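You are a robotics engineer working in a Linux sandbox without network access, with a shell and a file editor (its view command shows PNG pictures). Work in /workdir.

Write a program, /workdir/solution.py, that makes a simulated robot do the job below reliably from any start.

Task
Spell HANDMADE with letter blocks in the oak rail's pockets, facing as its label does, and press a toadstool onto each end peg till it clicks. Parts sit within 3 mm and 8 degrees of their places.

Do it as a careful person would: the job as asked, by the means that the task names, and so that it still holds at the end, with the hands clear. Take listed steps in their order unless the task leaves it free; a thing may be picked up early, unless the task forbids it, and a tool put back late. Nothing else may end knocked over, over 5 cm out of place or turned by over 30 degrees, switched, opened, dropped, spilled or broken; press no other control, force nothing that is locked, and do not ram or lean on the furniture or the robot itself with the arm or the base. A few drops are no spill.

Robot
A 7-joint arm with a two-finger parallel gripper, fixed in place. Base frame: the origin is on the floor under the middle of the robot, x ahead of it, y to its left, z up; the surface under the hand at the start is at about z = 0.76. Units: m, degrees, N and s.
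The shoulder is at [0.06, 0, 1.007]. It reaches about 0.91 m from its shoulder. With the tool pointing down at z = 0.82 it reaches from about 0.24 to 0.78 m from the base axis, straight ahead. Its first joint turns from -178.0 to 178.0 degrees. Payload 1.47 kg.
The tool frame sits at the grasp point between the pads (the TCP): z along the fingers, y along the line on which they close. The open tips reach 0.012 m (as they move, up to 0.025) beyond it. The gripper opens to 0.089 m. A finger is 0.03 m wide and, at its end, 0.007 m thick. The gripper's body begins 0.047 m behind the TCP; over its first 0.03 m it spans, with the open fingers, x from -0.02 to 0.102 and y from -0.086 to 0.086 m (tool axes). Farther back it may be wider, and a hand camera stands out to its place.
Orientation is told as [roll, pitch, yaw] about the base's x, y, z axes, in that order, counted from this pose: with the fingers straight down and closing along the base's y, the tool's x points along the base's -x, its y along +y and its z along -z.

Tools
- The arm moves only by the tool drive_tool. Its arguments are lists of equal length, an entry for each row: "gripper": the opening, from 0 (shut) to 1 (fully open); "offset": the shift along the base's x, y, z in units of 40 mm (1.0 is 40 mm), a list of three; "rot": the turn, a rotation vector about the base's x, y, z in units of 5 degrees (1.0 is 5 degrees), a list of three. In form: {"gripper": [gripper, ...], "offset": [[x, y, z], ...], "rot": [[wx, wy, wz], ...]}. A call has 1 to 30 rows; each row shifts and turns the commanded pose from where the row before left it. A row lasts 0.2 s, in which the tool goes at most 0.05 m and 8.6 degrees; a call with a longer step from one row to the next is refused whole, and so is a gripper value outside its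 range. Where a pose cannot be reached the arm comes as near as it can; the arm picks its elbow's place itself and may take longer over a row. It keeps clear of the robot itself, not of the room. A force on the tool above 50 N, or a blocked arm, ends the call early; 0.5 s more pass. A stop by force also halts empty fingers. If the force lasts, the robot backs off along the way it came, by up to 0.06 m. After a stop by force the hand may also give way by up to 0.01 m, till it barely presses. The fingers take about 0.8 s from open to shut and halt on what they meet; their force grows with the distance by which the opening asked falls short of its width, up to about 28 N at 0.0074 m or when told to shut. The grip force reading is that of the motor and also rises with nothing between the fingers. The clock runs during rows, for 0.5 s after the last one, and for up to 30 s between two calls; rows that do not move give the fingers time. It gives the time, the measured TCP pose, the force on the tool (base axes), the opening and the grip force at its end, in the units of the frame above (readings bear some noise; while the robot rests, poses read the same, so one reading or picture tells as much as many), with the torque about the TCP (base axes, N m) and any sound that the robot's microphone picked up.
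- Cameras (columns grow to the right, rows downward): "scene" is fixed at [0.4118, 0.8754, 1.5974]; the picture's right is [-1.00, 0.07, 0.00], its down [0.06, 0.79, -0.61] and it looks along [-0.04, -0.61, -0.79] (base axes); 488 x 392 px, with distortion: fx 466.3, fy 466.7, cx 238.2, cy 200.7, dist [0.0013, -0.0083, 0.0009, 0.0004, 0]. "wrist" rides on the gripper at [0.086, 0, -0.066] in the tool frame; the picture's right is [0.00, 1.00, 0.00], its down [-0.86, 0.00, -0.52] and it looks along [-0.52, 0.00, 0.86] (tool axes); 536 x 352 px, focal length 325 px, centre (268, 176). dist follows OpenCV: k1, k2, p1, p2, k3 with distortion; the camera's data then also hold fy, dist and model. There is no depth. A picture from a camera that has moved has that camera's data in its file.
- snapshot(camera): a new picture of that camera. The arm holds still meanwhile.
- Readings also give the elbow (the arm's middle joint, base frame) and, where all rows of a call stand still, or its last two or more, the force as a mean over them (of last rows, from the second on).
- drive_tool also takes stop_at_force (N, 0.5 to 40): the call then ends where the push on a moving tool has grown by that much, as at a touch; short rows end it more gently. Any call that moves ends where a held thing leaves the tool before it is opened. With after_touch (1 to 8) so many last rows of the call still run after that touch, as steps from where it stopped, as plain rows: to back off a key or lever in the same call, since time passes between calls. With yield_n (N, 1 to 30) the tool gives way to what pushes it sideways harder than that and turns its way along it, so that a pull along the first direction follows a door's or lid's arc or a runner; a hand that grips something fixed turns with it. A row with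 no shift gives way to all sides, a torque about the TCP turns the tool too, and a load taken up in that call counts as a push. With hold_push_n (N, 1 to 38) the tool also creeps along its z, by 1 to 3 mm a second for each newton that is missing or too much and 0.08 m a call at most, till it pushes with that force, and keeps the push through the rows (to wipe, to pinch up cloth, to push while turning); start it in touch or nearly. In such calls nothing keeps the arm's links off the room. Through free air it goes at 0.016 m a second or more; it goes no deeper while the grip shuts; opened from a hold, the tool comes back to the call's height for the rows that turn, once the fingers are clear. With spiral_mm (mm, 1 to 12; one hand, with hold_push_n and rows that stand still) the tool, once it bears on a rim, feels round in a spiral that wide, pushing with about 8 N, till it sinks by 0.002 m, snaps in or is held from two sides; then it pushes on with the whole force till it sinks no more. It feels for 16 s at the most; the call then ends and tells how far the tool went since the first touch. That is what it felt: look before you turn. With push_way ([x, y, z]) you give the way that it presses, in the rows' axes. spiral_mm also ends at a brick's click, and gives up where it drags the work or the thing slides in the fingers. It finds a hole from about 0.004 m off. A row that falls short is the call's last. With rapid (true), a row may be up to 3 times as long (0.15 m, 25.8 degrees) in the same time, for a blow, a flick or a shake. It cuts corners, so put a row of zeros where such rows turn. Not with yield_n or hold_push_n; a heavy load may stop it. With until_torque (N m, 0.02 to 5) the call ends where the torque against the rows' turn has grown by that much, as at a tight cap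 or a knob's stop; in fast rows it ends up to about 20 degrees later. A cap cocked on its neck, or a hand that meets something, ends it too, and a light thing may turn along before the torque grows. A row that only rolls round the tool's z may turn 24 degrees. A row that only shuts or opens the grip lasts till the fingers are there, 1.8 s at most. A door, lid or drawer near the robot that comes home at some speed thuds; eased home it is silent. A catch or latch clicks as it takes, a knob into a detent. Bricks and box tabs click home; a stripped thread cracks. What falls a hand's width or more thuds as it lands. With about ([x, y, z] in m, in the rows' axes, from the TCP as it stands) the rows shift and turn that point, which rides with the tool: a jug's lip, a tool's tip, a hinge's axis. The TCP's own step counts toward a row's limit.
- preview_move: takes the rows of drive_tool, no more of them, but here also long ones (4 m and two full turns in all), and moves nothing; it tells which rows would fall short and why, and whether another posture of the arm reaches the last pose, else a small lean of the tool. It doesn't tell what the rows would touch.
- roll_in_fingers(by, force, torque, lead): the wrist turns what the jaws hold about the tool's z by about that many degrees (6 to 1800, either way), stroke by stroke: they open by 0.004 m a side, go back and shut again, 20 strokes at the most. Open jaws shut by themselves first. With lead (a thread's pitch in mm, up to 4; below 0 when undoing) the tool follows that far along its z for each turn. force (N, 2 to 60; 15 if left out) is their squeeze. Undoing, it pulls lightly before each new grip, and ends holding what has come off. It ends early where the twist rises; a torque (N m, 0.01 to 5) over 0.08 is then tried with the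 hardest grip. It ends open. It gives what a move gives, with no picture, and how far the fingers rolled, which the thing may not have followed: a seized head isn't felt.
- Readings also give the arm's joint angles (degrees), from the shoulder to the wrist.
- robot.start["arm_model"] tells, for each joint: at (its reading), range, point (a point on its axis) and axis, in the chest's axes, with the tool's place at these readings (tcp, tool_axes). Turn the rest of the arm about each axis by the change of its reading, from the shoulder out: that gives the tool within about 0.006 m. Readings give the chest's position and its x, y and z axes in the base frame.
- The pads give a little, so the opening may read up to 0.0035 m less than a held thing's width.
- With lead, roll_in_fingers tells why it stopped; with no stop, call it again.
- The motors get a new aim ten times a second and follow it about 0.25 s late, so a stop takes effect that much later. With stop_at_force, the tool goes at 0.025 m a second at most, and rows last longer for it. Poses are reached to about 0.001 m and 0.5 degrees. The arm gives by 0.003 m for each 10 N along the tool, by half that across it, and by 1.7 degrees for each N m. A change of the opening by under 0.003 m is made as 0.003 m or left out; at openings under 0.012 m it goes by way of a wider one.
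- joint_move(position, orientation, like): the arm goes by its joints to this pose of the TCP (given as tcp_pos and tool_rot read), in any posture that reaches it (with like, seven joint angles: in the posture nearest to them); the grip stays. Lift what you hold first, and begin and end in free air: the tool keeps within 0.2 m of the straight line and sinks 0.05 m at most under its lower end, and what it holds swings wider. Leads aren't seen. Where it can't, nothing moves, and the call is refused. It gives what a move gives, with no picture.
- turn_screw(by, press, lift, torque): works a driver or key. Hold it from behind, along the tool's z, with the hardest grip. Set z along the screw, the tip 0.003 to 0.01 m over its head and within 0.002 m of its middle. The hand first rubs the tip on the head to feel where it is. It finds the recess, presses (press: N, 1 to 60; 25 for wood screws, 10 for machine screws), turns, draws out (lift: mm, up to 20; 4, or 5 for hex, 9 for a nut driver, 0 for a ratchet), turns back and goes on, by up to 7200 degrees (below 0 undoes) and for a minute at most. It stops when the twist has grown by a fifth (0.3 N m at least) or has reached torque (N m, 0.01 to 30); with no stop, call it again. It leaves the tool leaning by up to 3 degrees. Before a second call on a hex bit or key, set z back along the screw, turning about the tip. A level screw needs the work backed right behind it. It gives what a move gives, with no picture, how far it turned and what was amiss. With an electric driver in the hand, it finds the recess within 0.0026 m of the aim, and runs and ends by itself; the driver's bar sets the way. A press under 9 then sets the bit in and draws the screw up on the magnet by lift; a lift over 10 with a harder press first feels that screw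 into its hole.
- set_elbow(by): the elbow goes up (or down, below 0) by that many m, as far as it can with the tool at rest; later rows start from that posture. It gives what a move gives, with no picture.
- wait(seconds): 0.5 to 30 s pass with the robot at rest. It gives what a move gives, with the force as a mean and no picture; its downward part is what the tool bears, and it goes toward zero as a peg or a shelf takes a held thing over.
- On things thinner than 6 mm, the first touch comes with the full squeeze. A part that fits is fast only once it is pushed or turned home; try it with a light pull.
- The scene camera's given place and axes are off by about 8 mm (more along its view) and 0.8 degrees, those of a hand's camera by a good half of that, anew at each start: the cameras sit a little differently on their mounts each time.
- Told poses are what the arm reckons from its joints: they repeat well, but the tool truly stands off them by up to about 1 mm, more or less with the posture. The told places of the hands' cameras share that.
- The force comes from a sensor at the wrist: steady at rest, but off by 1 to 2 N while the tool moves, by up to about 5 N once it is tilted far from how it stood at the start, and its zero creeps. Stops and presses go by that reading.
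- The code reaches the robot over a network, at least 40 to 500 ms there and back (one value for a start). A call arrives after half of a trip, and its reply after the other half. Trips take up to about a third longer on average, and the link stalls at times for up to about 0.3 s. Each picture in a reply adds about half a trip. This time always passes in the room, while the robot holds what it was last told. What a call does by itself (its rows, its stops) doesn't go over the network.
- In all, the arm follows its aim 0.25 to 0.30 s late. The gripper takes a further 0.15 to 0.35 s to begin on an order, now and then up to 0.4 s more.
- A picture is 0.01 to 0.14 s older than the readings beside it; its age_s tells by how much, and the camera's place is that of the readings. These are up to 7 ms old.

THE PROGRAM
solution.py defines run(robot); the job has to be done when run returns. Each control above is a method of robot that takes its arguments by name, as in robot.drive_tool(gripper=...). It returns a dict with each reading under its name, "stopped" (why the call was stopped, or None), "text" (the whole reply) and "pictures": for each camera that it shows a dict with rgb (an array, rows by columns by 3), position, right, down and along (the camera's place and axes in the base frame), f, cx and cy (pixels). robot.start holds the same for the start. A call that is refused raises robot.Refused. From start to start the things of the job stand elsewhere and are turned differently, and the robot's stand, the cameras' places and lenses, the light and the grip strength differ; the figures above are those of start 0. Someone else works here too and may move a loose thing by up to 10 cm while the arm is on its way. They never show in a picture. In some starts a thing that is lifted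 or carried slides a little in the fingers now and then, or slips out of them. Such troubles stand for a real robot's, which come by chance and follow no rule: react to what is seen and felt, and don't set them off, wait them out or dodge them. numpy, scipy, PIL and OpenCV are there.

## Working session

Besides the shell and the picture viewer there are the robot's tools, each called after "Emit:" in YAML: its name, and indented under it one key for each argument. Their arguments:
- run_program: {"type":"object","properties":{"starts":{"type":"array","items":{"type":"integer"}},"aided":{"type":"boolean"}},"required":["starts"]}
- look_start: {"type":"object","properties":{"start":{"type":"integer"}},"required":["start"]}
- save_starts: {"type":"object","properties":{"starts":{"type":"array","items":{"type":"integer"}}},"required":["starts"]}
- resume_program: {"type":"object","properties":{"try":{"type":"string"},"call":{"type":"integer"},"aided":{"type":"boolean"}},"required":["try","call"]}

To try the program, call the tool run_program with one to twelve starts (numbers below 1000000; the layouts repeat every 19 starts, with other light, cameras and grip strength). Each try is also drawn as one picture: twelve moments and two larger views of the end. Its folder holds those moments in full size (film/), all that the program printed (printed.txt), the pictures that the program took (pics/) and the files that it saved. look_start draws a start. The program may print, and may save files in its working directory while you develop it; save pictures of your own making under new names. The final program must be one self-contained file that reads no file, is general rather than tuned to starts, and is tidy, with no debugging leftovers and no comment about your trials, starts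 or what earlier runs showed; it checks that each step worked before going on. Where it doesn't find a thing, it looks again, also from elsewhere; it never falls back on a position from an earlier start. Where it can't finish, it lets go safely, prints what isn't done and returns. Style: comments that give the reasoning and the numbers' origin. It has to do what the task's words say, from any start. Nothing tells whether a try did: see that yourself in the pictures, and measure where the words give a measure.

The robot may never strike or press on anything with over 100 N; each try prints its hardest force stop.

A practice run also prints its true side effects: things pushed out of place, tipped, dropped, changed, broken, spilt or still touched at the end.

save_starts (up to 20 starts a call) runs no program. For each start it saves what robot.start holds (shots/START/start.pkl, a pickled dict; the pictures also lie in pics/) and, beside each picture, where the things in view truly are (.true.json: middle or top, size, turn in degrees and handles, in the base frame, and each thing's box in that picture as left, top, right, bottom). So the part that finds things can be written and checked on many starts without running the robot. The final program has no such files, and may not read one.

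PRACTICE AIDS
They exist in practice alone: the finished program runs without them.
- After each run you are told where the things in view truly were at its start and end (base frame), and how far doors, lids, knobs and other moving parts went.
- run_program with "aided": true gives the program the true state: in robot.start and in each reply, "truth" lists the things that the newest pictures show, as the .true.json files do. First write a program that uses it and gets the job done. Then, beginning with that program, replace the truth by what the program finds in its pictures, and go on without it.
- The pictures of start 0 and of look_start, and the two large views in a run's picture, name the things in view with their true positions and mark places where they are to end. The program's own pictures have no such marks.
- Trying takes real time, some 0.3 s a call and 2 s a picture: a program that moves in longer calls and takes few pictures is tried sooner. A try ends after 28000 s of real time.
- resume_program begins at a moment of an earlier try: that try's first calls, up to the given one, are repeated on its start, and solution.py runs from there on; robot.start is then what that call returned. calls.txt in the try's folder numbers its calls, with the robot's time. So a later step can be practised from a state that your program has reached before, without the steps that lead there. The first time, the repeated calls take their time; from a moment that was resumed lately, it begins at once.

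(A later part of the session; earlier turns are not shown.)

```bash
cd /workdir; ls; wc -l src/*.py; cat build.sh; cat fault_drop.py; ls runs 2>/dev/null | tail
```

```text
build.sh
chk.py
clean.py
dev_tail.py
edit.py
exp2.py
exp3.py
exp_survey.py
explib.py
fault_drop.py
geo.py
good_010.py
held_cands.pkl
lib.py
montage.py
mp.py
p1.py
p2.py
p3.py
p4.py
pics
runs
shots
show.py
solution.py
src
start0
t1.py
t10.py
t11.py
t12.py
t13.py
t14.py
t15.py
t16.py
t17.py
t18.py
t19.py
t2.py
t20.py
t21.py
t22.py
t3.py
t4.py
t5.py
t6.py
t7.py
t8.py
t9.py
v
   97 src/a2_models.py
   51 src/a3_paints.py
   75 src/a_head.py
  155 src/b_arm.py
  201 src/c_view.py
  139 src/d_rail.py
  254 src/e_parts.py
  224 src/f_scene.py
  175 src/g_plan.py
  429 src/h_job.py
 1800 total
#!/bin/bash
cd /workdir
cat src/a_head.py src/a2_models.py src/a3_paints.py src/b_arm.py src/c_view.py src/d_rail.py src/e_parts.py src/f_scene.py src/g_plan.py src/h_job.py > clean.py
if [ "$1" = clean ]; then cp clean.py solution.py; else cat clean.py dev_tail.py > solution.py; fi
python3 -c "
import ast;ast.parse(open('solution.py').read())"; wc -l clean.py

# ================= fault injection: drops =================
_rng = None
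_ONLY = [8, 0, 9, 1]
_drops = collections.Counter()
_drive3 = Arm.drive
def _dropping(arm, offsets, turns, **k):
    global _rng
    job = _state['job']; sc = job.scene
    if _rng is None: _rng = np.random.default_rng(int(abs(sum(job.robot.start['tcp_pos'])) * 1e4) + 1)
    if sc.held and not k and len(offsets) > 9 and arm.tool[2, 3] > 0.89 and _drops[_state['slot']] < 1:
        _drops[_state['slot']] += 1
        n = int(_rng.integers(0, len(offsets) - 3))
        L('DROP', sc.held.kind, 'row', n, 'of', len(offsets))
        g = [0.0] * n + [(arm.width + 0.012) / FULL_OPENING] * 4
        arm.reply = arm.robot.drive_tool(gripper=g, offset=offsets[:n + 4], rot=turns[:n + 4])
        arm.reply = arm.robot.drive_tool(gripper=[0.0], offset=[[0, 0, 0]], rot=[[0, 0, 0]])
        return 'left'
    return _drive3(arm, offsets, turns, **k)
Arm.drive = _dropping
def _work(self):
    self.attempt('rail', self.survey)
    for _ in range(2):
        for slot in _ONLY:
            _state['slot'] = slot
            for _ in range(TRIES):
                if self.done(slot) or not self.attempt(SLOTS[slot][0], self.fill, slot): break
    _print('RESULT', [self.done(s) for s in _ONLY])
Job.work = _work
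Job.finish = lambda self: self.put_back()
014_start63
014_start75
014_start82
014_start94
015_start10
015_start12
015_start13
015_start2
015_start4
015_start8
```

```bash
cd /workdir; cat src/a_head.py src/a2_models.py src/b_arm.py
```

```text
import collections
import contextlib
import functools
import itertools

import cv2
import numpy as np
from scipy.spatial.transform import Rotation

# ---------------------------------------------------------------- geometry helpers

UP = np.array([0.0, 0.0, 1.0])
DOWN = np.diag([-1.0, 1.0, -1.0])   # tool axes at roll = pitch = yaw = 0


def turn(vector):
    """Rotation matrix of a rotation vector given in degrees."""
    return cv2.Rodrigues(np.radians(np.asarray(vector, float)))[0]


def turn_of(matrix):
    return Rotation.from_matrix(matrix).as_rotvec(degrees=True)


def rot_x(angle):
    return turn([angle, 0, 0])


def rot_y(angle):
    return turn([0, angle, 0])


def rot_z(angle):
    return turn([0, 0, angle])


def pose(axes=np.eye(3), place=(0, 0, 0)):
    matrix = np.eye(4)
    matrix[:3, :3], matrix[:3, 3] = axes, place
    return matrix


def inverse(frame):
    return pose(frame[:3, :3].T, -frame[:3, :3].T @ frame[:3, 3])


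def apply(frame, points):
    return np.asarray(points, float) @ frame[:3, :3].T + frame[:3, 3]


def shifted(frame, by):
    return pose(frame[:3, :3], frame[:3, 3] + by)


def norm(vector):
    return float(np.linalg.norm(vector))


def unit(vectors):
    return vectors / np.maximum(np.linalg.norm(vectors, axis=-1, keepdims=True), 1e-12)


def heading(vector):
    return float(np.degrees(np.arctan2(vector[1], vector[0])))


def angle_between(a, b):
    return float(np.degrees(np.arccos(np.clip(unit(a) @ unit(b), -1, 1))))


def levelling(axis, goal):
    """The shortest turn that takes one direction into another."""
    return turn(unit(np.cross(axis, goal)) * angle_between(axis, goal))


# ---------------------------------------------------------------- the things of the job
# Sizes are in metres and are the parts' own, measured from close-up pictures.

WORD = "HANDMADE"
TOADSTOOL = "toadstool"
TABLE_Z = 0.76                               # from the task; the survey refines it

# Rail frame: middle of its top face, x in reading direction, the label on the -y side.
RAIL = np.array([0.46, 0.07, 0.04])
POCKET = np.array([0.0356, 0.0236, 0.012])
POCKET_X = (np.arange(8) - 3.5) * 0.044
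PEG_X, PEG_HEIGHT = (-0.203, 0.203), 0.011

# Block frame: its middle, z up, the front letter on the -y face. Edges are eased by about 1 mm.
BLOCK = np.array([0.034, 0.022, 0.05])
CORNERS = np.array(list(itertools.product((-1, 1), repeat=3)))
BLOCK_HULL = np.concatenate([CORNERS * (BLOCK / 2 - 0.0009 * (1 - axis)) for axis in np.eye(3)])

# Toadstool frame: half way up its axis. The cap is a short drum, from its rim up to its dome.
CAP_RADIUS, FOOT_RADIUS, NECK_RADIUS, TOADSTOOL_HEIGHT = 0.019, 0.0113, 0.0096, 0.047
RIM_Z, DOME_Z, TOP_Z = 0.001, 0.0062, 0.0232


def lathe(profile, count=32):
    angles = np.linspace(0, 2 * np.pi, count, endpoint=False)
    return np.array([[r * np.cos(a), r * np.sin(a), z] for r, z in profile for a in angles])


CAP_PROFILE = [(CAP_RADIUS, RIM_Z)] + [(CAP_RADIUS * np.cos(a), DOME_Z + (TOP_Z - DOME_Z) * np.sin(a))
                                       for a in np.radians([0, 12, 24, 36, 48, 60, 72, 86])]
CAP_HULL = lathe(CAP_PROFILE)
STEM_HULL = lathe([(FOOT_RADIUS - 0.0008, -TOADSTOOL_HEIGHT / 2), (FOOT_RADIUS, 0.0008 - TOADSTOOL_HEIGHT / 2),
                   (NECK_RADIUS, RIM_Z)])


def block_skin():
    """Points spread over the painted surface, and for each its outward normal times its area."""
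    cells = (np.arange(6) + 0.5) / 6 - 0.5
    spots = list(itertools.product(range(3), (-1, 1), cells, cells))
    return (np.array([np.roll([side / 2, u, v], axis) * BLOCK for axis, side, u, v in spots]),
            np.array([np.roll([side, 0, 0], axis) * BLOCK.prod() / BLOCK[axis] / 36 for axis, side, _, _ in spots]))


def lathe_skin(profile):
    rings = lathe(profile, 20).reshape(-1, 20, 3)
    a, b = rings[:-1], rings[1:]
    c, d = np.roll(a, -1, axis=1), np.roll(b, -1, axis=1)
    return ((a + b + c + d) / 4).reshape(-1, 3), (np.cross(d - a, b - c) / 2).reshape(-1, 3)


SKINS = collections.defaultdict(block_skin, {
    TOADSTOOL: lathe_skin([(NECK_RADIUS, RIM_Z)] + CAP_PROFILE),
    "stem": lathe_skin([(0, -TOADSTOOL_HEIGHT / 2), *zip(np.linspace(FOOT_RADIUS, NECK_RADIUS, 5),
                                                         np.linspace(-TOADSTOOL_HEIGHT / 2, RIM_Z, 5))])})


def box(low, high, frame=np.eye(4)):
    """A solid as (frame at its middle, half sizes)."""
    low, high = np.minimum(low, high), np.maximum(low, high)
    return frame @ pose(place=(low + high) / 2), (high - low) / 2


def rail_box(rail):
    return box([-RAIL[0] / 2, -RAIL[1] / 2, -RAIL[2]], [RAIL[0] / 2, RAIL[1] / 2, 0], rail)


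def solids(kind, frame):
    if kind != TOADSTOOL:
        return [(frame, BLOCK / 2)]
    # Three turned boxes come near enough to the round cap.
    side, top = 0.8 * CAP_RADIUS, TOADSTOOL_HEIGHT / 2
    cap = [box([-side, -side, RIM_Z], [side, side, top - 0.003], frame @ pose(rot_z(a))) for a in (0, 30, 60)]
    return cap + [box([-0.009, -0.009, -top], [0.009, 0.009, top], frame)]


def hull_points(kind):
    return np.concatenate([CAP_HULL, STEM_HULL]) if kind == TOADSTOOL else BLOCK_HULL


def fingertip(opening):
    """How far the tips stand beyond the TCP: they swing on 55 mm links (25 mm shut, 12 mm open)."""
    return 0.0255 - 0.055 + np.sqrt(0.055 ** 2 - (opening / 2 - 0.009) ** 2)


# Tip, shank, knuckle and link of a finger as (thickness, from, to behind the tip).
FINGER = ((0.007, 0, 0.018), (0.0125, 0.018, 0.040), (0.021, 0.040, 0.055), (0.04, 0.055, 0.09))
# The same with its steps filled in, since an edge that passes close by would catch on them.
PADDED_FINGER = ((0.008, 0, 0.007), (0.0125, 0.007, 0.022), (0.017, 0.022, 0.036), (0.021, 0.036, 0.055),
                 (0.04, 0.055, 0.09))


def finger_boxes(opening, tool=np.eye(4), shape=FINGER):
    tip = fingertip(opening)
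    return [box([-0.015, side * opening / 2, tip - far], [0.015, side * (opening / 2 + thick), tip - near], tool)
            for side in (-1, 1) for thick, near, far in shape]


# ---------------------------------------------------------------- the arm

FULL_OPENING = 0.089
CAMERA = np.array([0.086, 0, -0.066])   # its place on the tool; it looks 31.2 degrees off the fingers
ROW_SHIFT, ROW_TURN = 0.045, 8.0   # a little under the limits of a row (0.05 m, 8.6 degrees)


class Trouble(Exception):
    """A step didn't work out; the part is looked for and tried again."""


class Stuck(Trouble):
    """Trying again at once wouldn't help; it may once other parts are out of the way."""


class FellShort(Trouble):
    """The arm couldn't follow its rows."""


class Arm:
    """Moves the tool, and knows where it can go."""

    def __init__(self, robot):
        self.robot = robot
        self.reply = robot.start
        self.opening = FULL_OPENING
        self.clicks = 0
        # Link lengths from the arm's own model: points 1, 3, 5 are shoulder, elbow and wrist.
        model = robot.start["arm_model"]
        points, last_axis = np.array(model["point"]), np.array(model["axis"][6])
        self.shoulder = points[1] + robot.start["chest position"]
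        self.stretch = norm(points[3] - points[1]) + norm(points[5] - points[3])
        hand = np.array(model["tcp"]) - points[5]
        self.hand_length = abs(hand @ last_axis)
        self.hand_offset = norm(np.cross(hand, last_axis))

    @property
    def tool(self):
        axes = Rotation.from_euler("xyz", self.reply["tool_rot"], degrees=True).as_matrix()
        return pose(axes @ DOWN, self.reply["tcp_pos"])

    @property
    def width(self):
        return self.reply["gripper_width"]

    @property
    def push(self):
        return norm(self.reply["wrist_force"])

    def polar(self, frame):
        """A pose as radius, bearing, height, lean (2) and twist about the shoulder's axis.

        The last joint has its stops where the twist is 0 or -360, so paths that are
        straight in these numbers neither cross the stops nor cut in toward the base."""
        offset = frame[:3, 3] - self.shoulder
        bearing = heading(offset)
        axes = rot_z(-bearing) @ frame[:3, :3]
        lean = levelling(-UP, axes[:, 2])
        twist = heading((lean.T @ axes @ DOWN)[:, 0]) % 360 - 360
        return np.array([norm(offset[:2]), bearing, frame[2, 3], *turn_of(lean)[:2], twist])

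    def from_polar(self, numbers):
        radius, bearing, height, lean_x, lean_y, twist = numbers
        place = self.shoulder * [1, 1, 0] + rot_z(bearing) @ [radius, 0, height]
        return pose(rot_z(bearing) @ turn([lean_x, lean_y, 0]) @ rot_z(twist) @ DOWN, place)

    def slack(self, frame):
        """Distance from the shoulder to the wrist, and how much of the stretch that leaves."""
        along = frame[:3, 2]
        flange = frame[:3, 3] - self.hand_length * along - self.shoulder
        axial = flange @ along
        span = np.hypot(axial, norm(flange - axial * along) - self.hand_offset)
        return span, self.stretch - span

    def reaches(self, frame, spare=0.008):
        span, left = self.slack(frame)
        radius, _, _, _, _, twist = self.polar(frame)
        return left > spare and span > 0.19 and radius > 0.2 and -338 < twist < -22

    def rows(self, here, frames, step, spin_step=ROW_TURN):
        """Rows that lead from one pose through the others."""
        offsets, turns = [], []
        for goal in frames:
            a, b = self.polar(here), self.polar(goal)
            count = max(1, int(norm(goal[:3, 3] - here[:3, 3]) / step))
            while True:
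                way = [here] + [self.from_polar(a + (b - a) * k / count) for k in range(1, count)] + [goal]
                shifts = [q[:3, 3] - p[:3, 3] for p, q in zip(way, way[1:])]
                spins = [turn_of(q[:3, :3] @ p[:3, :3].T) for p, q in zip(way, way[1:])]
                if max(map(norm, shifts)) <= step and max(map(norm, spins)) <= spin_step:
                    break
                count += 1
            offsets += [(shift / 0.04).tolist() for shift in shifts]
            turns += [(spin / 5).tolist() for spin in spins]
            here = goal
        return offsets, turns

    def drive(self, offsets, turns, **options):
        grip = [float(np.clip(self.opening / FULL_OPENING, 0, 1))] * len(offsets)
        self.reply = self.robot.drive_tool(gripper=grip, offset=offsets, rot=turns, **options)
        self.clicks += "snap" in self.reply["text"] or "click" in self.reply["text"]
        if "out of reach" in self.reply["text"]:
            raise FellShort("the arm couldn't go all the way")
        return self.reply["stopped"]

    def go(self, *frames, opening=None, step=ROW_SHIFT, **options):
        """Move through the poses and come to rest; returns None, or why the move ended early.

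        Rows count from the pose that was read, so a move also makes up for the last one's error."""
        if opening is not None:
            self.opening = opening
        offsets, turns = (rows + [[0, 0, 0]] for rows in self.rows(self.tool, frames, step))
        for first in range(0, len(offsets), 30):
            stopped = self.drive(offsets[first:first + 30], turns[first:first + 30], **options)
            if stopped:
                return stopped
        return None

    def nudge(self, by):
        """Shift the commanded pose; against something firm, that changes the push instead of the place."""
        self.drive([(by / 4 / 0.04).tolist()] * 4, [[0, 0, 0]] * 4)

    def grip(self, opening):
        self.opening = opening
        self.drive([[0, 0, 0]], [[0, 0, 0]])

    def straighten(self):
        """Take the posture that `polar` and `slack` reckon with: elbow up, last joint half way between its stops."""
        bearing = self.polar(self.tool)[1]
        goal = self.from_polar([0.42, bearing, TABLE_Z + 0.32, 0, 0, -180])
        angles = Rotation.from_matrix(goal[:3, :3] @ DOWN).as_euler("xyz", degrees=True)
        self.reply = self.robot.joint_move(position=goal[:3, 3].tolist(), orientation=angles.tolist(),
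                                           like=[float(bearing), -11, 0, 110, 0, 81, 0])

    def could_go(self, *frames):
        """Asks the robot, which also knows its joints' stops and its own body."""
        offsets, turns = self.rows(self.tool, frames, 0.15, 25.0)
        if len(offsets) > 30:
            return False
        try:
            reply = self.robot.preview_move(gripper=[1.0] * len(offsets), offset=offsets, rot=turns)
        except self.robot.Refused:
            return False
        return "row" not in str(reply.get("would fall short"))


def camera_aim(target, bearing, pitch, distance):
    """Tool pose that puts the target in the middle of the wrist picture.

    The camera looks toward `bearing`, `pitch` degrees off straight down."""
    axes = rot_z(bearing) @ DOWN @ rot_y(31.2 - pitch)
    sight = axes @ [-0.518, 0, 0.855]
    return pose(axes, np.asarray(target) - distance * sight - axes @ CAMERA)
```

```bash
cd /workdir; cat src/a3_paints.py src/c_view.py src/d_rail.py
```

```text
# Paints as (hue from, to, softness), (saturation for 0, for 1), (value for 0, for 1). The spans reach
# from the lit top faces to the side faces, which the cloth tints yellow. Paint only proposes a block:
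# its letter has to be read too. F and W aren't in the word, but they stand in the hand's way.
PAINTS = {
    "H": ((-2, 17, 6), (0.45, 0.58), (0.06, 0.12)),
    "A": ((195, 230, 15), (0.15, 0.28), (0.05, 0.10)),
    "N": ((72, 130, 12), (0.2, 0.3), (0.05, 0.10)),
    "D": ((21, 28, 3), (0.56, 0.66), (0.10, 0.18)),
    "M": ((262, 325, 20), (0.18, 0.28), (0.05, 0.10)),
    "E": ((-35, 7, 8), (0.10, 0.2), (0.15, 0.25)),
    "F": ((150, 186, 10), (0.2, 0.32), (0.05, 0.10)),
    "W": ((0, 360, 1), (0.8, 0.7), (0.36, 0.26)),
    TOADSTOOL: ((-4, 14, 6), (0.35, 0.48), (0.08, 0.15)),
    "stem": ((20, 60, 15), (0.56, 0.46), (0.15, 0.25)),
    "wood": ((20, 36, 5), (0.12, 0.25), (0.05, 0.12)),
    "cloth": ((42, 62, 3), (0.40, 0.50), (0.1, 0.2)),
}

# Middle lines of the letters' strokes in mm, as printed 15 mm tall on a block's top.
STROKES = {
    "H": [[(-4.7, -8), (-4.7, 8)], [(4.7, -8), (4.7, 8)], [(-4.7, 0.3), (4.7, 0.3)]],
    "A": [[(-5.9, -8), (-0.3, 7.5), (0.3, 7.5), (5.9, -8)], [(-3.5, -2.7), (3.5, -2.7)]],
    "N": [[(-4.8, -8), (-4.8, 7.5), (-4.2, 7.5), (4.2, -7.5), (4.8, -7.5), (4.8, 8)]],
    "D": [[(-4.6, -6.3), (-4.6, 6.3), (0.5, 6.3), (3.8, 4.8), (5.4, 1.5), (5.4, -1.5), (3.8, -4.8), (0.5, -6.3),
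           (-4.6, -6.3)]],
    "M": [[(-6.2, -8), (-6.2, 7.5), (-4.8, 7.5), (0, -7), (4.8, 7.5), (6.2, 7.5), (6.2, -8)]],
    "E": [[(4.6, 6.3), (-4.2, 6.3), (-4.2, -6.3), (4.8, -6.3)], [(-4.2, 0.2), (4.0, 0.2)]],
    "F": [[(4.2, 6.3), (-3.9, 6.3), (-3.9, -8)], [(-3.9, -0.3), (3.8, -0.3)]],
    "W": [[(-8.6, 8), (-4.4, -7.5), (0, 7.2), (4.4, -7.5), (8.6, 8)]],
}
GLYPH_CELL, GLYPH_HALF = 0.00075, 12      # a letter's drawing has 25 x 25 cells


def draw_glyph(strokes):
    fine = 8 * 0.001 / GLYPH_CELL          # pixels per mm: drawn eight times finer, then shrunk
    side = (2 * GLYPH_HALF + 1) * 8
    canvas = np.zeros((side, side), np.uint8)
    lines = [np.round(np.array(line) * fine + side / 2).astype(np.int32) for line in strokes]
    cv2.polylines(canvas, lines, False, 255, int(2.8 * fine))
    canvas[abs(np.arange(side) - side / 2) > 7.5 * fine] = 0
    small = cv2.resize(canvas.astype(np.float32) / 255, None, fx=1 / 8, fy=1 / 8, interpolation=cv2.INTER_AREA)
    return cv2.GaussianBlur(small, (0, 0), 1.0)


GLYPHS = {letter: draw_glyph(strokes) for letter, strokes in STROKES.items()}
# The lettered faces as (plane, size of the letter against the one on top).
FACES = ((pose(place=[0, 0, BLOCK[2] / 2]), 1.0), (pose(rot_x(90), [0, -BLOCK[1] / 2, 0.0045]), 1.57))
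# A block's outline is the same after each of these turns; only its letters tell them apart.
FLIPS = [pose(axes) for axes in (np.eye(3), rot_z(180), rot_x(180), rot_y(180))]


# ---------------------------------------------------------------- pictures

CLOTH = np.array([1.165, 1.0, 0.47])   # the cloth's colour over its green; serves as white balance


def ramp(values, zero, one):
    return np.clip((values - zero) / (one - zero), 0, 1)


def box_distance(points, solid):
    """Signed distance of points from a box, negative inside."""
    frame, half = solid
    gap = np.abs((points - frame[:3, 3]) @ frame[:3, :3]) - half
    return np.linalg.norm(np.maximum(gap, 0), axis=-1) + np.minimum(gap.max(axis=-1), 0)


class View:
    """One picture with its camera's pose, and the fingers that stand in it."""

    def __init__(self, picture, mount=np.eye(4), fingers=()):
        u, _, vt = np.linalg.svd(np.array([picture[key] for key in ("right", "down", "along")]).T)
        self.told = pose(u @ vt, picture["position"])
        self.frame = self.told @ mount
        self.fingers = list(fingers)
        self.focal = picture["f"]
        self.matrix = np.array([[self.focal, 0, picture["cx"]],
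                                [0, picture.get("fy", self.focal), picture["cy"]], [0, 0, 1]])
        rgb = np.asarray(picture["rgb"], np.float32) / 255
        if picture.get("dist") is not None:
            rgb = cv2.undistort(rgb, self.matrix, np.asarray(picture["dist"], float))
        self.size = np.array(rgb.shape[1::-1])
        # The lens blurs in linear light, so only there does an edge's steepest point stay put.
        self.light = cv2.GaussianBlur(rgb ** 2.2, (0, 0), 0.7)
        self.rgb = cv2.GaussianBlur(rgb, (0, 0), 0.6)
        hue, saturation, value = cv2.split(cv2.cvtColor(self.rgb, cv2.COLOR_RGB2HSV))
        cloth = (abs(hue - 50) < 14) & (saturation > 0.4) & (value > 0.25) & (value < 0.97)
        if cloth.sum() > 2000:
            seen = np.median(self.rgb[cloth], axis=0)
            self.rgb *= np.clip(CLOTH * seen[1] / seen, 0.85, 1.15).astype(np.float32)
        self.hsv = cv2.cvtColor(self.rgb, cv2.COLOR_RGB2HSV)
        # White ink on any of the paints stands out in the weakest colour channel.
        self.ink = np.log(self.rgb.min(axis=2) + 0.06)
        self.masks = {}

    @property
    def place(self):
        return self.frame[:3, 3]

    def project(self, points):
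        rays = ((points - self.place) @ self.frame[:3, :3]) @ self.matrix.T
        return rays[..., :2] / np.maximum(rays[..., 2:], 1e-3)

    def rays(self, pixels):
        pixels = np.asarray(pixels, float)
        flat = np.concatenate([pixels, np.ones_like(pixels[..., :1])], axis=-1)
        return unit(flat @ np.linalg.inv(self.matrix).T @ self.frame[:3, :3].T)

    def on_level(self, pixels, height):
        rays = self.rays(pixels)
        return self.place + rays * (height - self.place[2]) / np.minimum(rays[..., 2:], -0.05)

    @staticmethod
    def sample(image, pixels):
        flat = np.clip(pixels, -10, 2000).astype(np.float32).reshape(-1, pixels.shape[-2], 2)
        values = cv2.remap(image, flat, None, cv2.INTER_LINEAR, borderMode=cv2.BORDER_REPLICATE)
        return values.reshape(pixels.shape[:-1] + image.shape[2:])

    def shows(self, points, others=(), border=3.0, margin=0.0012):
        """Which points lie in the picture and are not hidden by a finger or one of the other boxes."""
        pixels = self.project(points)
        shown = ((pixels > border) & (pixels < self.size - 1 - border)).all(axis=-1)
        shown &= (points - self.place) @ self.frame[:3, 2] > 0.03
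        for frame, half in self.fingers + list(others):
            start = (self.place - frame[:3, 3]) @ frame[:3, :3]
            way = (points - self.place) @ frame[:3, :3] + 1e-12
            low, high = (-half - margin - start) / way, (half + margin - start) / way
            enter, leave = np.minimum(low, high).max(axis=-1), np.maximum(low, high).min(axis=-1)
            shown &= ~((enter < leave) & (enter < 1) & (leave > 0))
        return shown

    def uncovered(self, others=(), margin=0.002):
        """The pixels that neither a finger nor one of the other boxes takes up."""
        mask = np.ones(self.size[::-1], np.float32)
        for frame, half in self.fingers + list(others):
            corners = apply(frame, CORNERS * (half + margin))
            if ((corners - self.place) @ self.frame[:3, 2]).min() > 0.005:
                cv2.fillConvexPoly(mask, cv2.convexHull(self.project(corners).astype(np.int32)), 0)
        return mask

    def flatten(self, image, plane, span, cell):
        """The image laid onto the xy plane of a frame, over +-span; columns run along x, rows along y."""
        count = np.round(np.asarray(span) / cell).astype(int)
        local = inverse(self.frame) @ plane @ pose(place=[*(-count * cell), 0])
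        warp = self.matrix @ np.column_stack([local[:3, 0] * cell, local[:3, 1] * cell, local[:3, 3]])
        return cv2.warpPerspective(image, warp, tuple(2 * count + 1), flags=cv2.INTER_LINEAR | cv2.WARP_INVERSE_MAP)

    def paint(self, name):
        """How much each pixel looks like one of the PAINTS, from 0 to 1."""
        if name not in self.masks:
            (hue_from, hue_to, soft), (pale, full), (dark, bright) = PAINTS[name]
            hue, saturation, value = cv2.split(self.hsv)
            off = abs((hue - (hue_from + hue_to) / 2 + 180) % 360 - 180) - (hue_to - hue_from) / 2
            self.masks[name] = (ramp(off, soft, 0) * ramp(saturation, pale, full)
                                * ramp(value, dark, bright)).astype(np.float32)
        return self.masks[name]


class Edges:
    """Where a picture shows the edges of a model.

    Each model point comes with the outward normal of the plane through its edge and the
    camera. `offsets` is how many pixels further out the edge was seen, and `gradients` how
    many pixels the point goes outward per metre that it moves."""

    def __init__(self, view, points, normals, reach, inside=None, darker=None):
        self.points = points
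        self.painted = inside is not None
        across = (normals @ view.frame[:3, :3])[:, :2]
        depth = (points - view.place) @ view.frame[:3, 2]
        self.gradients = normals * (view.focal / depth / np.linalg.norm(across, axis=1))[:, None]
        self.offsets, self.found = np.zeros(len(points)), np.zeros(len(points), bool)
        if not len(points):
            return
        steps = np.arange(-reach - 2, reach + 2.01, 0.5)
        pixels = view.project(points)[:, None] + steps[:, None] * unit(across)[:, None]
        colours = view.sample(view.rgb, pixels)
        change = colours[:, 5:-3] - colours[:, 3:-5]
        strength = np.linalg.norm(change, axis=2)
        if darker is not None:
            strength[darker] *= change[darker].sum(axis=2) > 0
        appeal = np.sqrt(strength) * np.exp(-0.3 * (steps[4:-4] / reach) ** 2)
        if inside is not None:
            paint = view.sample(inside, pixels)
            appeal *= (0.2 + paint[:, :-8]) * (1.3 - paint[:, 8:])
        rows, best = np.arange(len(points)), appeal.argmax(axis=1)
        # Within a pixel of that choice, the steepest point in linear light is the edge.
        light = view.sample(view.light, pixels)
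        level = np.sqrt(light[rows, best + 2] + light[rows, best + 6] + 0.01)
        slope = np.linalg.norm((light[:, 2:] - light[:, :-2]) / level[:, None], axis=2)
        near = best[:, None] + np.arange(1, 6)
        peak = near[rows, slope[rows[:, None], near].argmax(axis=1)]
        before, at, after = (slope[rows, peak + k] for k in (-1, 0, 1))
        bend = np.minimum(before - 2 * at + after, -1e-9)
        self.offsets = steps[peak + 1] + 0.5 * np.clip(0.5 * (before - after) / bend, -1, 1)
        self.found = (strength[rows, best] > 0.018) & (at >= before) & (at >= after)

    def by_motion(self, centre, axes):
        """Pixels per shift (m) and turn (radians) of the model about a centre, in the given axes."""
        return np.hstack([self.gradients @ axes, np.cross(self.points - centre, self.gradients) @ axes])

    def agreeing(self, within=1.0):
        return self.found & (abs(self.offsets) < within)


def solve(rows, offsets, state, sigma, tolerance):
    """The step that best explains the offsets, with outliers weighed down and a prior on state + step.

    An edge point counts as good to 0.5 px: neighbours share their errors."""
    step = np.zeros(len(state))
    for scale in (3, 2, 1, 1):
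        weights = 4 / (1 + ((offsets - rows @ step) / (scale * tolerance)) ** 2)
        scaled = rows * sigma
        normal = scaled.T @ (scaled * weights[:, None]) + np.eye(len(state))
        step = sigma * np.linalg.solve(normal, scaled.T @ (weights * offsets) - state / sigma)
    return step


def moved(frame, step, axes):
    return pose(turn(np.degrees(axes @ step[3:])) @ frame[:3, :3], frame[:3, 3] + axes @ step[:3])


def freedom(shifts, turns):
    """How far a fit may go from its first guess: millimetres and degrees."""
    return np.r_[np.array(shifts) / 1000, np.radians(turns)]


def fit(frame, measure, sigma, reaches, axes=np.eye(3)):
    """Move a frame until its model's edges lie on those seen; also gives the edges of the result.

    Shade on eased edges makes a painted outline look up to a pixel too narrow or too wide all
    round. That is solved for as a seventh unknown, lest it be taken for a change of distance."""
    state = np.zeros(7)
    for reach in reaches:
        edges = measure(frame, reach)
        rows = np.concatenate([np.c_[e.by_motion(frame[:3, 3], axes), np.full(len(e.points), e.painted)][e.found]
                               for e in edges])
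        offsets = np.concatenate([e.offsets[e.found] for e in edges]) - rows[:, 6] * state[6]
        step = solve(rows, offsets, state, np.r_[sigma, 0.3], max(0.4, reach / 5))
        frame, state = moved(frame, step[:6], axes), state + step
    edges = measure(frame, 2)
    for e in edges:
        e.offsets -= e.painted * np.clip(state[6], -0.6, 0.6)
    return frame, edges


def support(edges):
    """Share and number of the model's visible edge points that the pictures bear out."""
    agree = np.concatenate([e.agreeing() for e in edges])
    return agree.sum() / max(len(agree), 1), int(agree.sum())


# ---------------------------------------------------------------- seeing the rail

def rectangle(middle_x, size, spacing):
    """Points along a rectangle's sides with their outward normals."""
    rows = []
    for axis, side in itertools.product((0, 1), (-1, 1)):
        length = size[1 - axis] - 0.005
        for along in np.linspace(-length / 2, length / 2, max(3, int(length / spacing))):
            point, normal = np.array([middle_x, 0.0, 0.0]), np.zeros(3)
            point[axis] += side * size[axis] / 2
            point[1 - axis] += along
            normal[axis] = side
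            rows.append(np.r_[point, normal])
    return np.array(rows)


POCKET_RIMS = np.concatenate([rectangle(x, POCKET, 0.004) for x in POCKET_X])
RAIL_RIMS = np.concatenate([POCKET_RIMS, rectangle(0, RAIL, 0.004)])


def rail_edges(view, rail, reach, others=()):
    points, outward = apply(rail, RAIL_RIMS[:, :3]), RAIL_RIMS[:, 3:] @ rail[:3, :3].T
    normals = unit(np.cross(np.cross(UP, outward), points - view.place))
    normals *= np.sign((normals * outward).sum(axis=1))[:, None]
    shown = view.shows(points, others, border=reach + 2, margin=0.002)
    in_pocket = np.arange(len(points)) < len(POCKET_RIMS)
    return Edges(view, points[shown], normals[shown], reach, darker=in_pocket[shown])


def match_rail(view, guess, span, yaws, cell, others=(), margin=0.002):
    """Slide a drawing of the rail over the picture laid flat at the rail's height.

    Pockets count by their dark insides, the outline by any change of colour, the top by
    being wooden. Returns (score, frame); a whole rail in plain view scores about 1.2."""
    half = np.round((RAIL[:2] / 2 + 0.008) / cell).astype(int)
    x, y = np.meshgrid(*(np.arange(-n, n + 1) * cell for n in half))
    pocket_x = abs(x[..., None] - POCKET_X).min(axis=2)
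    pockets = ramp(pocket_x - POCKET[0] / 2, cell, -cell) * ramp(abs(y) - POCKET[1] / 2, cell, -cell)
    top = ramp(abs(x) - RAIL[0] / 2, cell, -cell) * ramp(abs(y) - RAIL[1] / 2, cell, -cell)
    drawings = [-np.gradient(pockets, axis=1), -np.gradient(pockets, axis=0),
                abs(np.gradient(top, axis=1)), abs(np.gradient(top, axis=0)), top - pockets]
    drawings = [(weight * d / abs(d).sum()).astype(np.float32)
                for weight, d in zip((0.5, 0.4, 0.25, 0.4, 0.6), drawings)]
    # Where the picture could show a part of the drawing and doesn't, that counts against the place.
    drawings.append(-0.3 * sum(abs(d) for d in drawings))
    layers = np.dstack([np.log(view.rgb + 0.05), view.paint("wood")])
    valid = view.uncovered(others, margin)
    best = (-np.inf, guess)
    for yaw in yaws:
        plane, extent = guess @ pose(rot_z(yaw)), half * cell + span
        flat = view.flatten(layers, plane, extent, cell)
        seen = cv2.erode(view.flatten(valid, plane, extent, cell), np.ones((5, 5))) > 0.99
        slopes = [cv2.Sobel(flat[..., :3], -1, *order) / 8 for order in ((1, 0), (0, 1))]
        features = [np.clip(s.mean(axis=2) / 0.1, -1, 1) for s in slopes]
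        features += [np.clip(np.linalg.norm(s, axis=2) / 0.15, 0, 1) for s in slopes]
        features += [flat[..., 3], np.float32(1)]
        score = sum(cv2.matchTemplate(f * seen, d, cv2.TM_CCORR) for f, d in zip(features, drawings))
        _, peak, _, at = cv2.minMaxLoc(score)
        if peak > best[0]:
            shift = (np.array(at) - (np.array(score.shape[::-1]) - 1) / 2) * cell
            best = (peak, plane @ pose(place=[*shift, 0]))
    return best


def search_rail(view, level):
    """The best place for the rail anywhere in a picture."""
    middle = view.on_level(view.size / 2, level)
    _, rail = match_rail(view, pose(place=middle), 0.5, np.arange(-90, 90, 3.0), 0.004)
    return match_rail(view, rail, 0.05, np.arange(-3, 3.1, 0.75), 0.002)


def count_pockets(views, rail):
    """One view of a part of the rail can be off by whole pockets; all views together settle it."""
    places = [rail @ pose(place=[k * (POCKET_X[1] - POCKET_X[0]), 0, 0]) for k in range(-3, 4)]
    return max(places, key=lambda p: sum(match_rail(v, p, 0.018, [0], 0.003, margin=0.007)[0] for v in views))


def calibrate(views, rail):
    """Find the rail's pose and the wrist camera's true mount together, from views on all sides.

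    The mount's priors are the task's (5 mm, more along its view, and 0.6 degrees). Each view also gets a small error
    of its own, since the arm stands up to 1 mm off the pose that it tells."""
    used, sightings = [], []
    for view in views:
        _, seen = match_rail(view, rail, 0.02, (-1.5, 0, 1.5), 0.0015, margin=0.007)
        seen, edges = fit(seen, lambda frame, reach, v=view: [rail_edges(v, frame, reach)],
                          freedom((8, 8, 8), (0.7, 0.7, 1.5)), (8, 6, 4, 3, 2))
        share, count = support(edges)
        if share > 0.6 and count > 70:
            used.append(view)
            sightings.append((edges[0], seen))
    mount, slips = np.eye(4), [np.eye(4) for _ in used]
    sigma = np.r_[freedom((50, 50, 1.0), (0.1, 0.1, 5)), freedom((5, 5, 9), (0.6, 0.6, 0.6)),
                  np.tile(freedom((0.4, 0.4, 0.4), (0.05, 0.05, 0.05)), len(used))]
    state = np.zeros(len(sigma))
    for reach in (None, None, 3, 2, 2) if used else ():
        rows, offsets = [], []
        for k, view in enumerate(used):
            camera = view.told @ mount @ slips[k]
            if reach:
                view.frame = camera
                edges = rail_edges(view, rail, reach)
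                seen, gap = rail, 0.0
            else:
                # At first the edges are those of the view's own fit, which may lie many pixels off.
                edges, seen = sightings[k]
                expected = apply(view.frame @ inverse(camera) @ rail @ inverse(seen), edges.points)
                gap = (edges.gradients * (edges.points - expected)).sum(axis=1)
            block = np.zeros((len(edges.points), len(sigma)))
            block[:, :6] = edges.by_motion(seen[:3, 3], np.eye(3))
            block[:, 6:12] = block[:, 12 + 6 * k:18 + 6 * k] = -edges.by_motion(view.place, view.frame[:3, :3])
            good = edges.found if reach else edges.agreeing()
            rows.append(block[good])
            offsets.append((edges.offsets + gap)[good])
        step = solve(np.concatenate(rows), np.concatenate(offsets), state, sigma, 0.4 if reach else 3.0)
        state += step
        rail = moved(rail, step[:6], np.eye(3))
        mount, *slips = [f @ moved(np.eye(4), s, np.eye(3)) for f, s in zip([mount] + slips, step[6:].reshape(-1, 6))]
    for view in views:
        view.frame = view.told @ mount
    return pose(rot_z(heading(rail[:3, 0])), rail[:3, 3]), mount, len(used)


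def label_contrast(views, rail, side):
    """How much paler than the bare wood beside it the middle of a long side looks, or None if unseen.

    The label covers +-0.1 m along the rail, from 9 to 33 mm under the top."""
    x, z = np.meshgrid(np.arange(-0.2, 0.2, 0.004), (-0.016, -0.021, -0.026))
    points = apply(rail, np.stack([x, np.full_like(x, side * RAIL[1] / 2), z], axis=-1))
    middle, beside = [], []
    for view in views:
        facing = unit(view.place - points) @ rail[:3, 1] * side > 0.2
        shown = view.shows(points) & facing
        saturation = view.sample(view.hsv, view.project(points))[..., 1]
        middle += list(saturation[shown & (abs(x) < 0.09)])
        beside += list(saturation[shown & (abs(x) > 0.11)])
    return np.median(beside) - np.median(middle) if min(len(middle), len(beside)) > 40 else None
```

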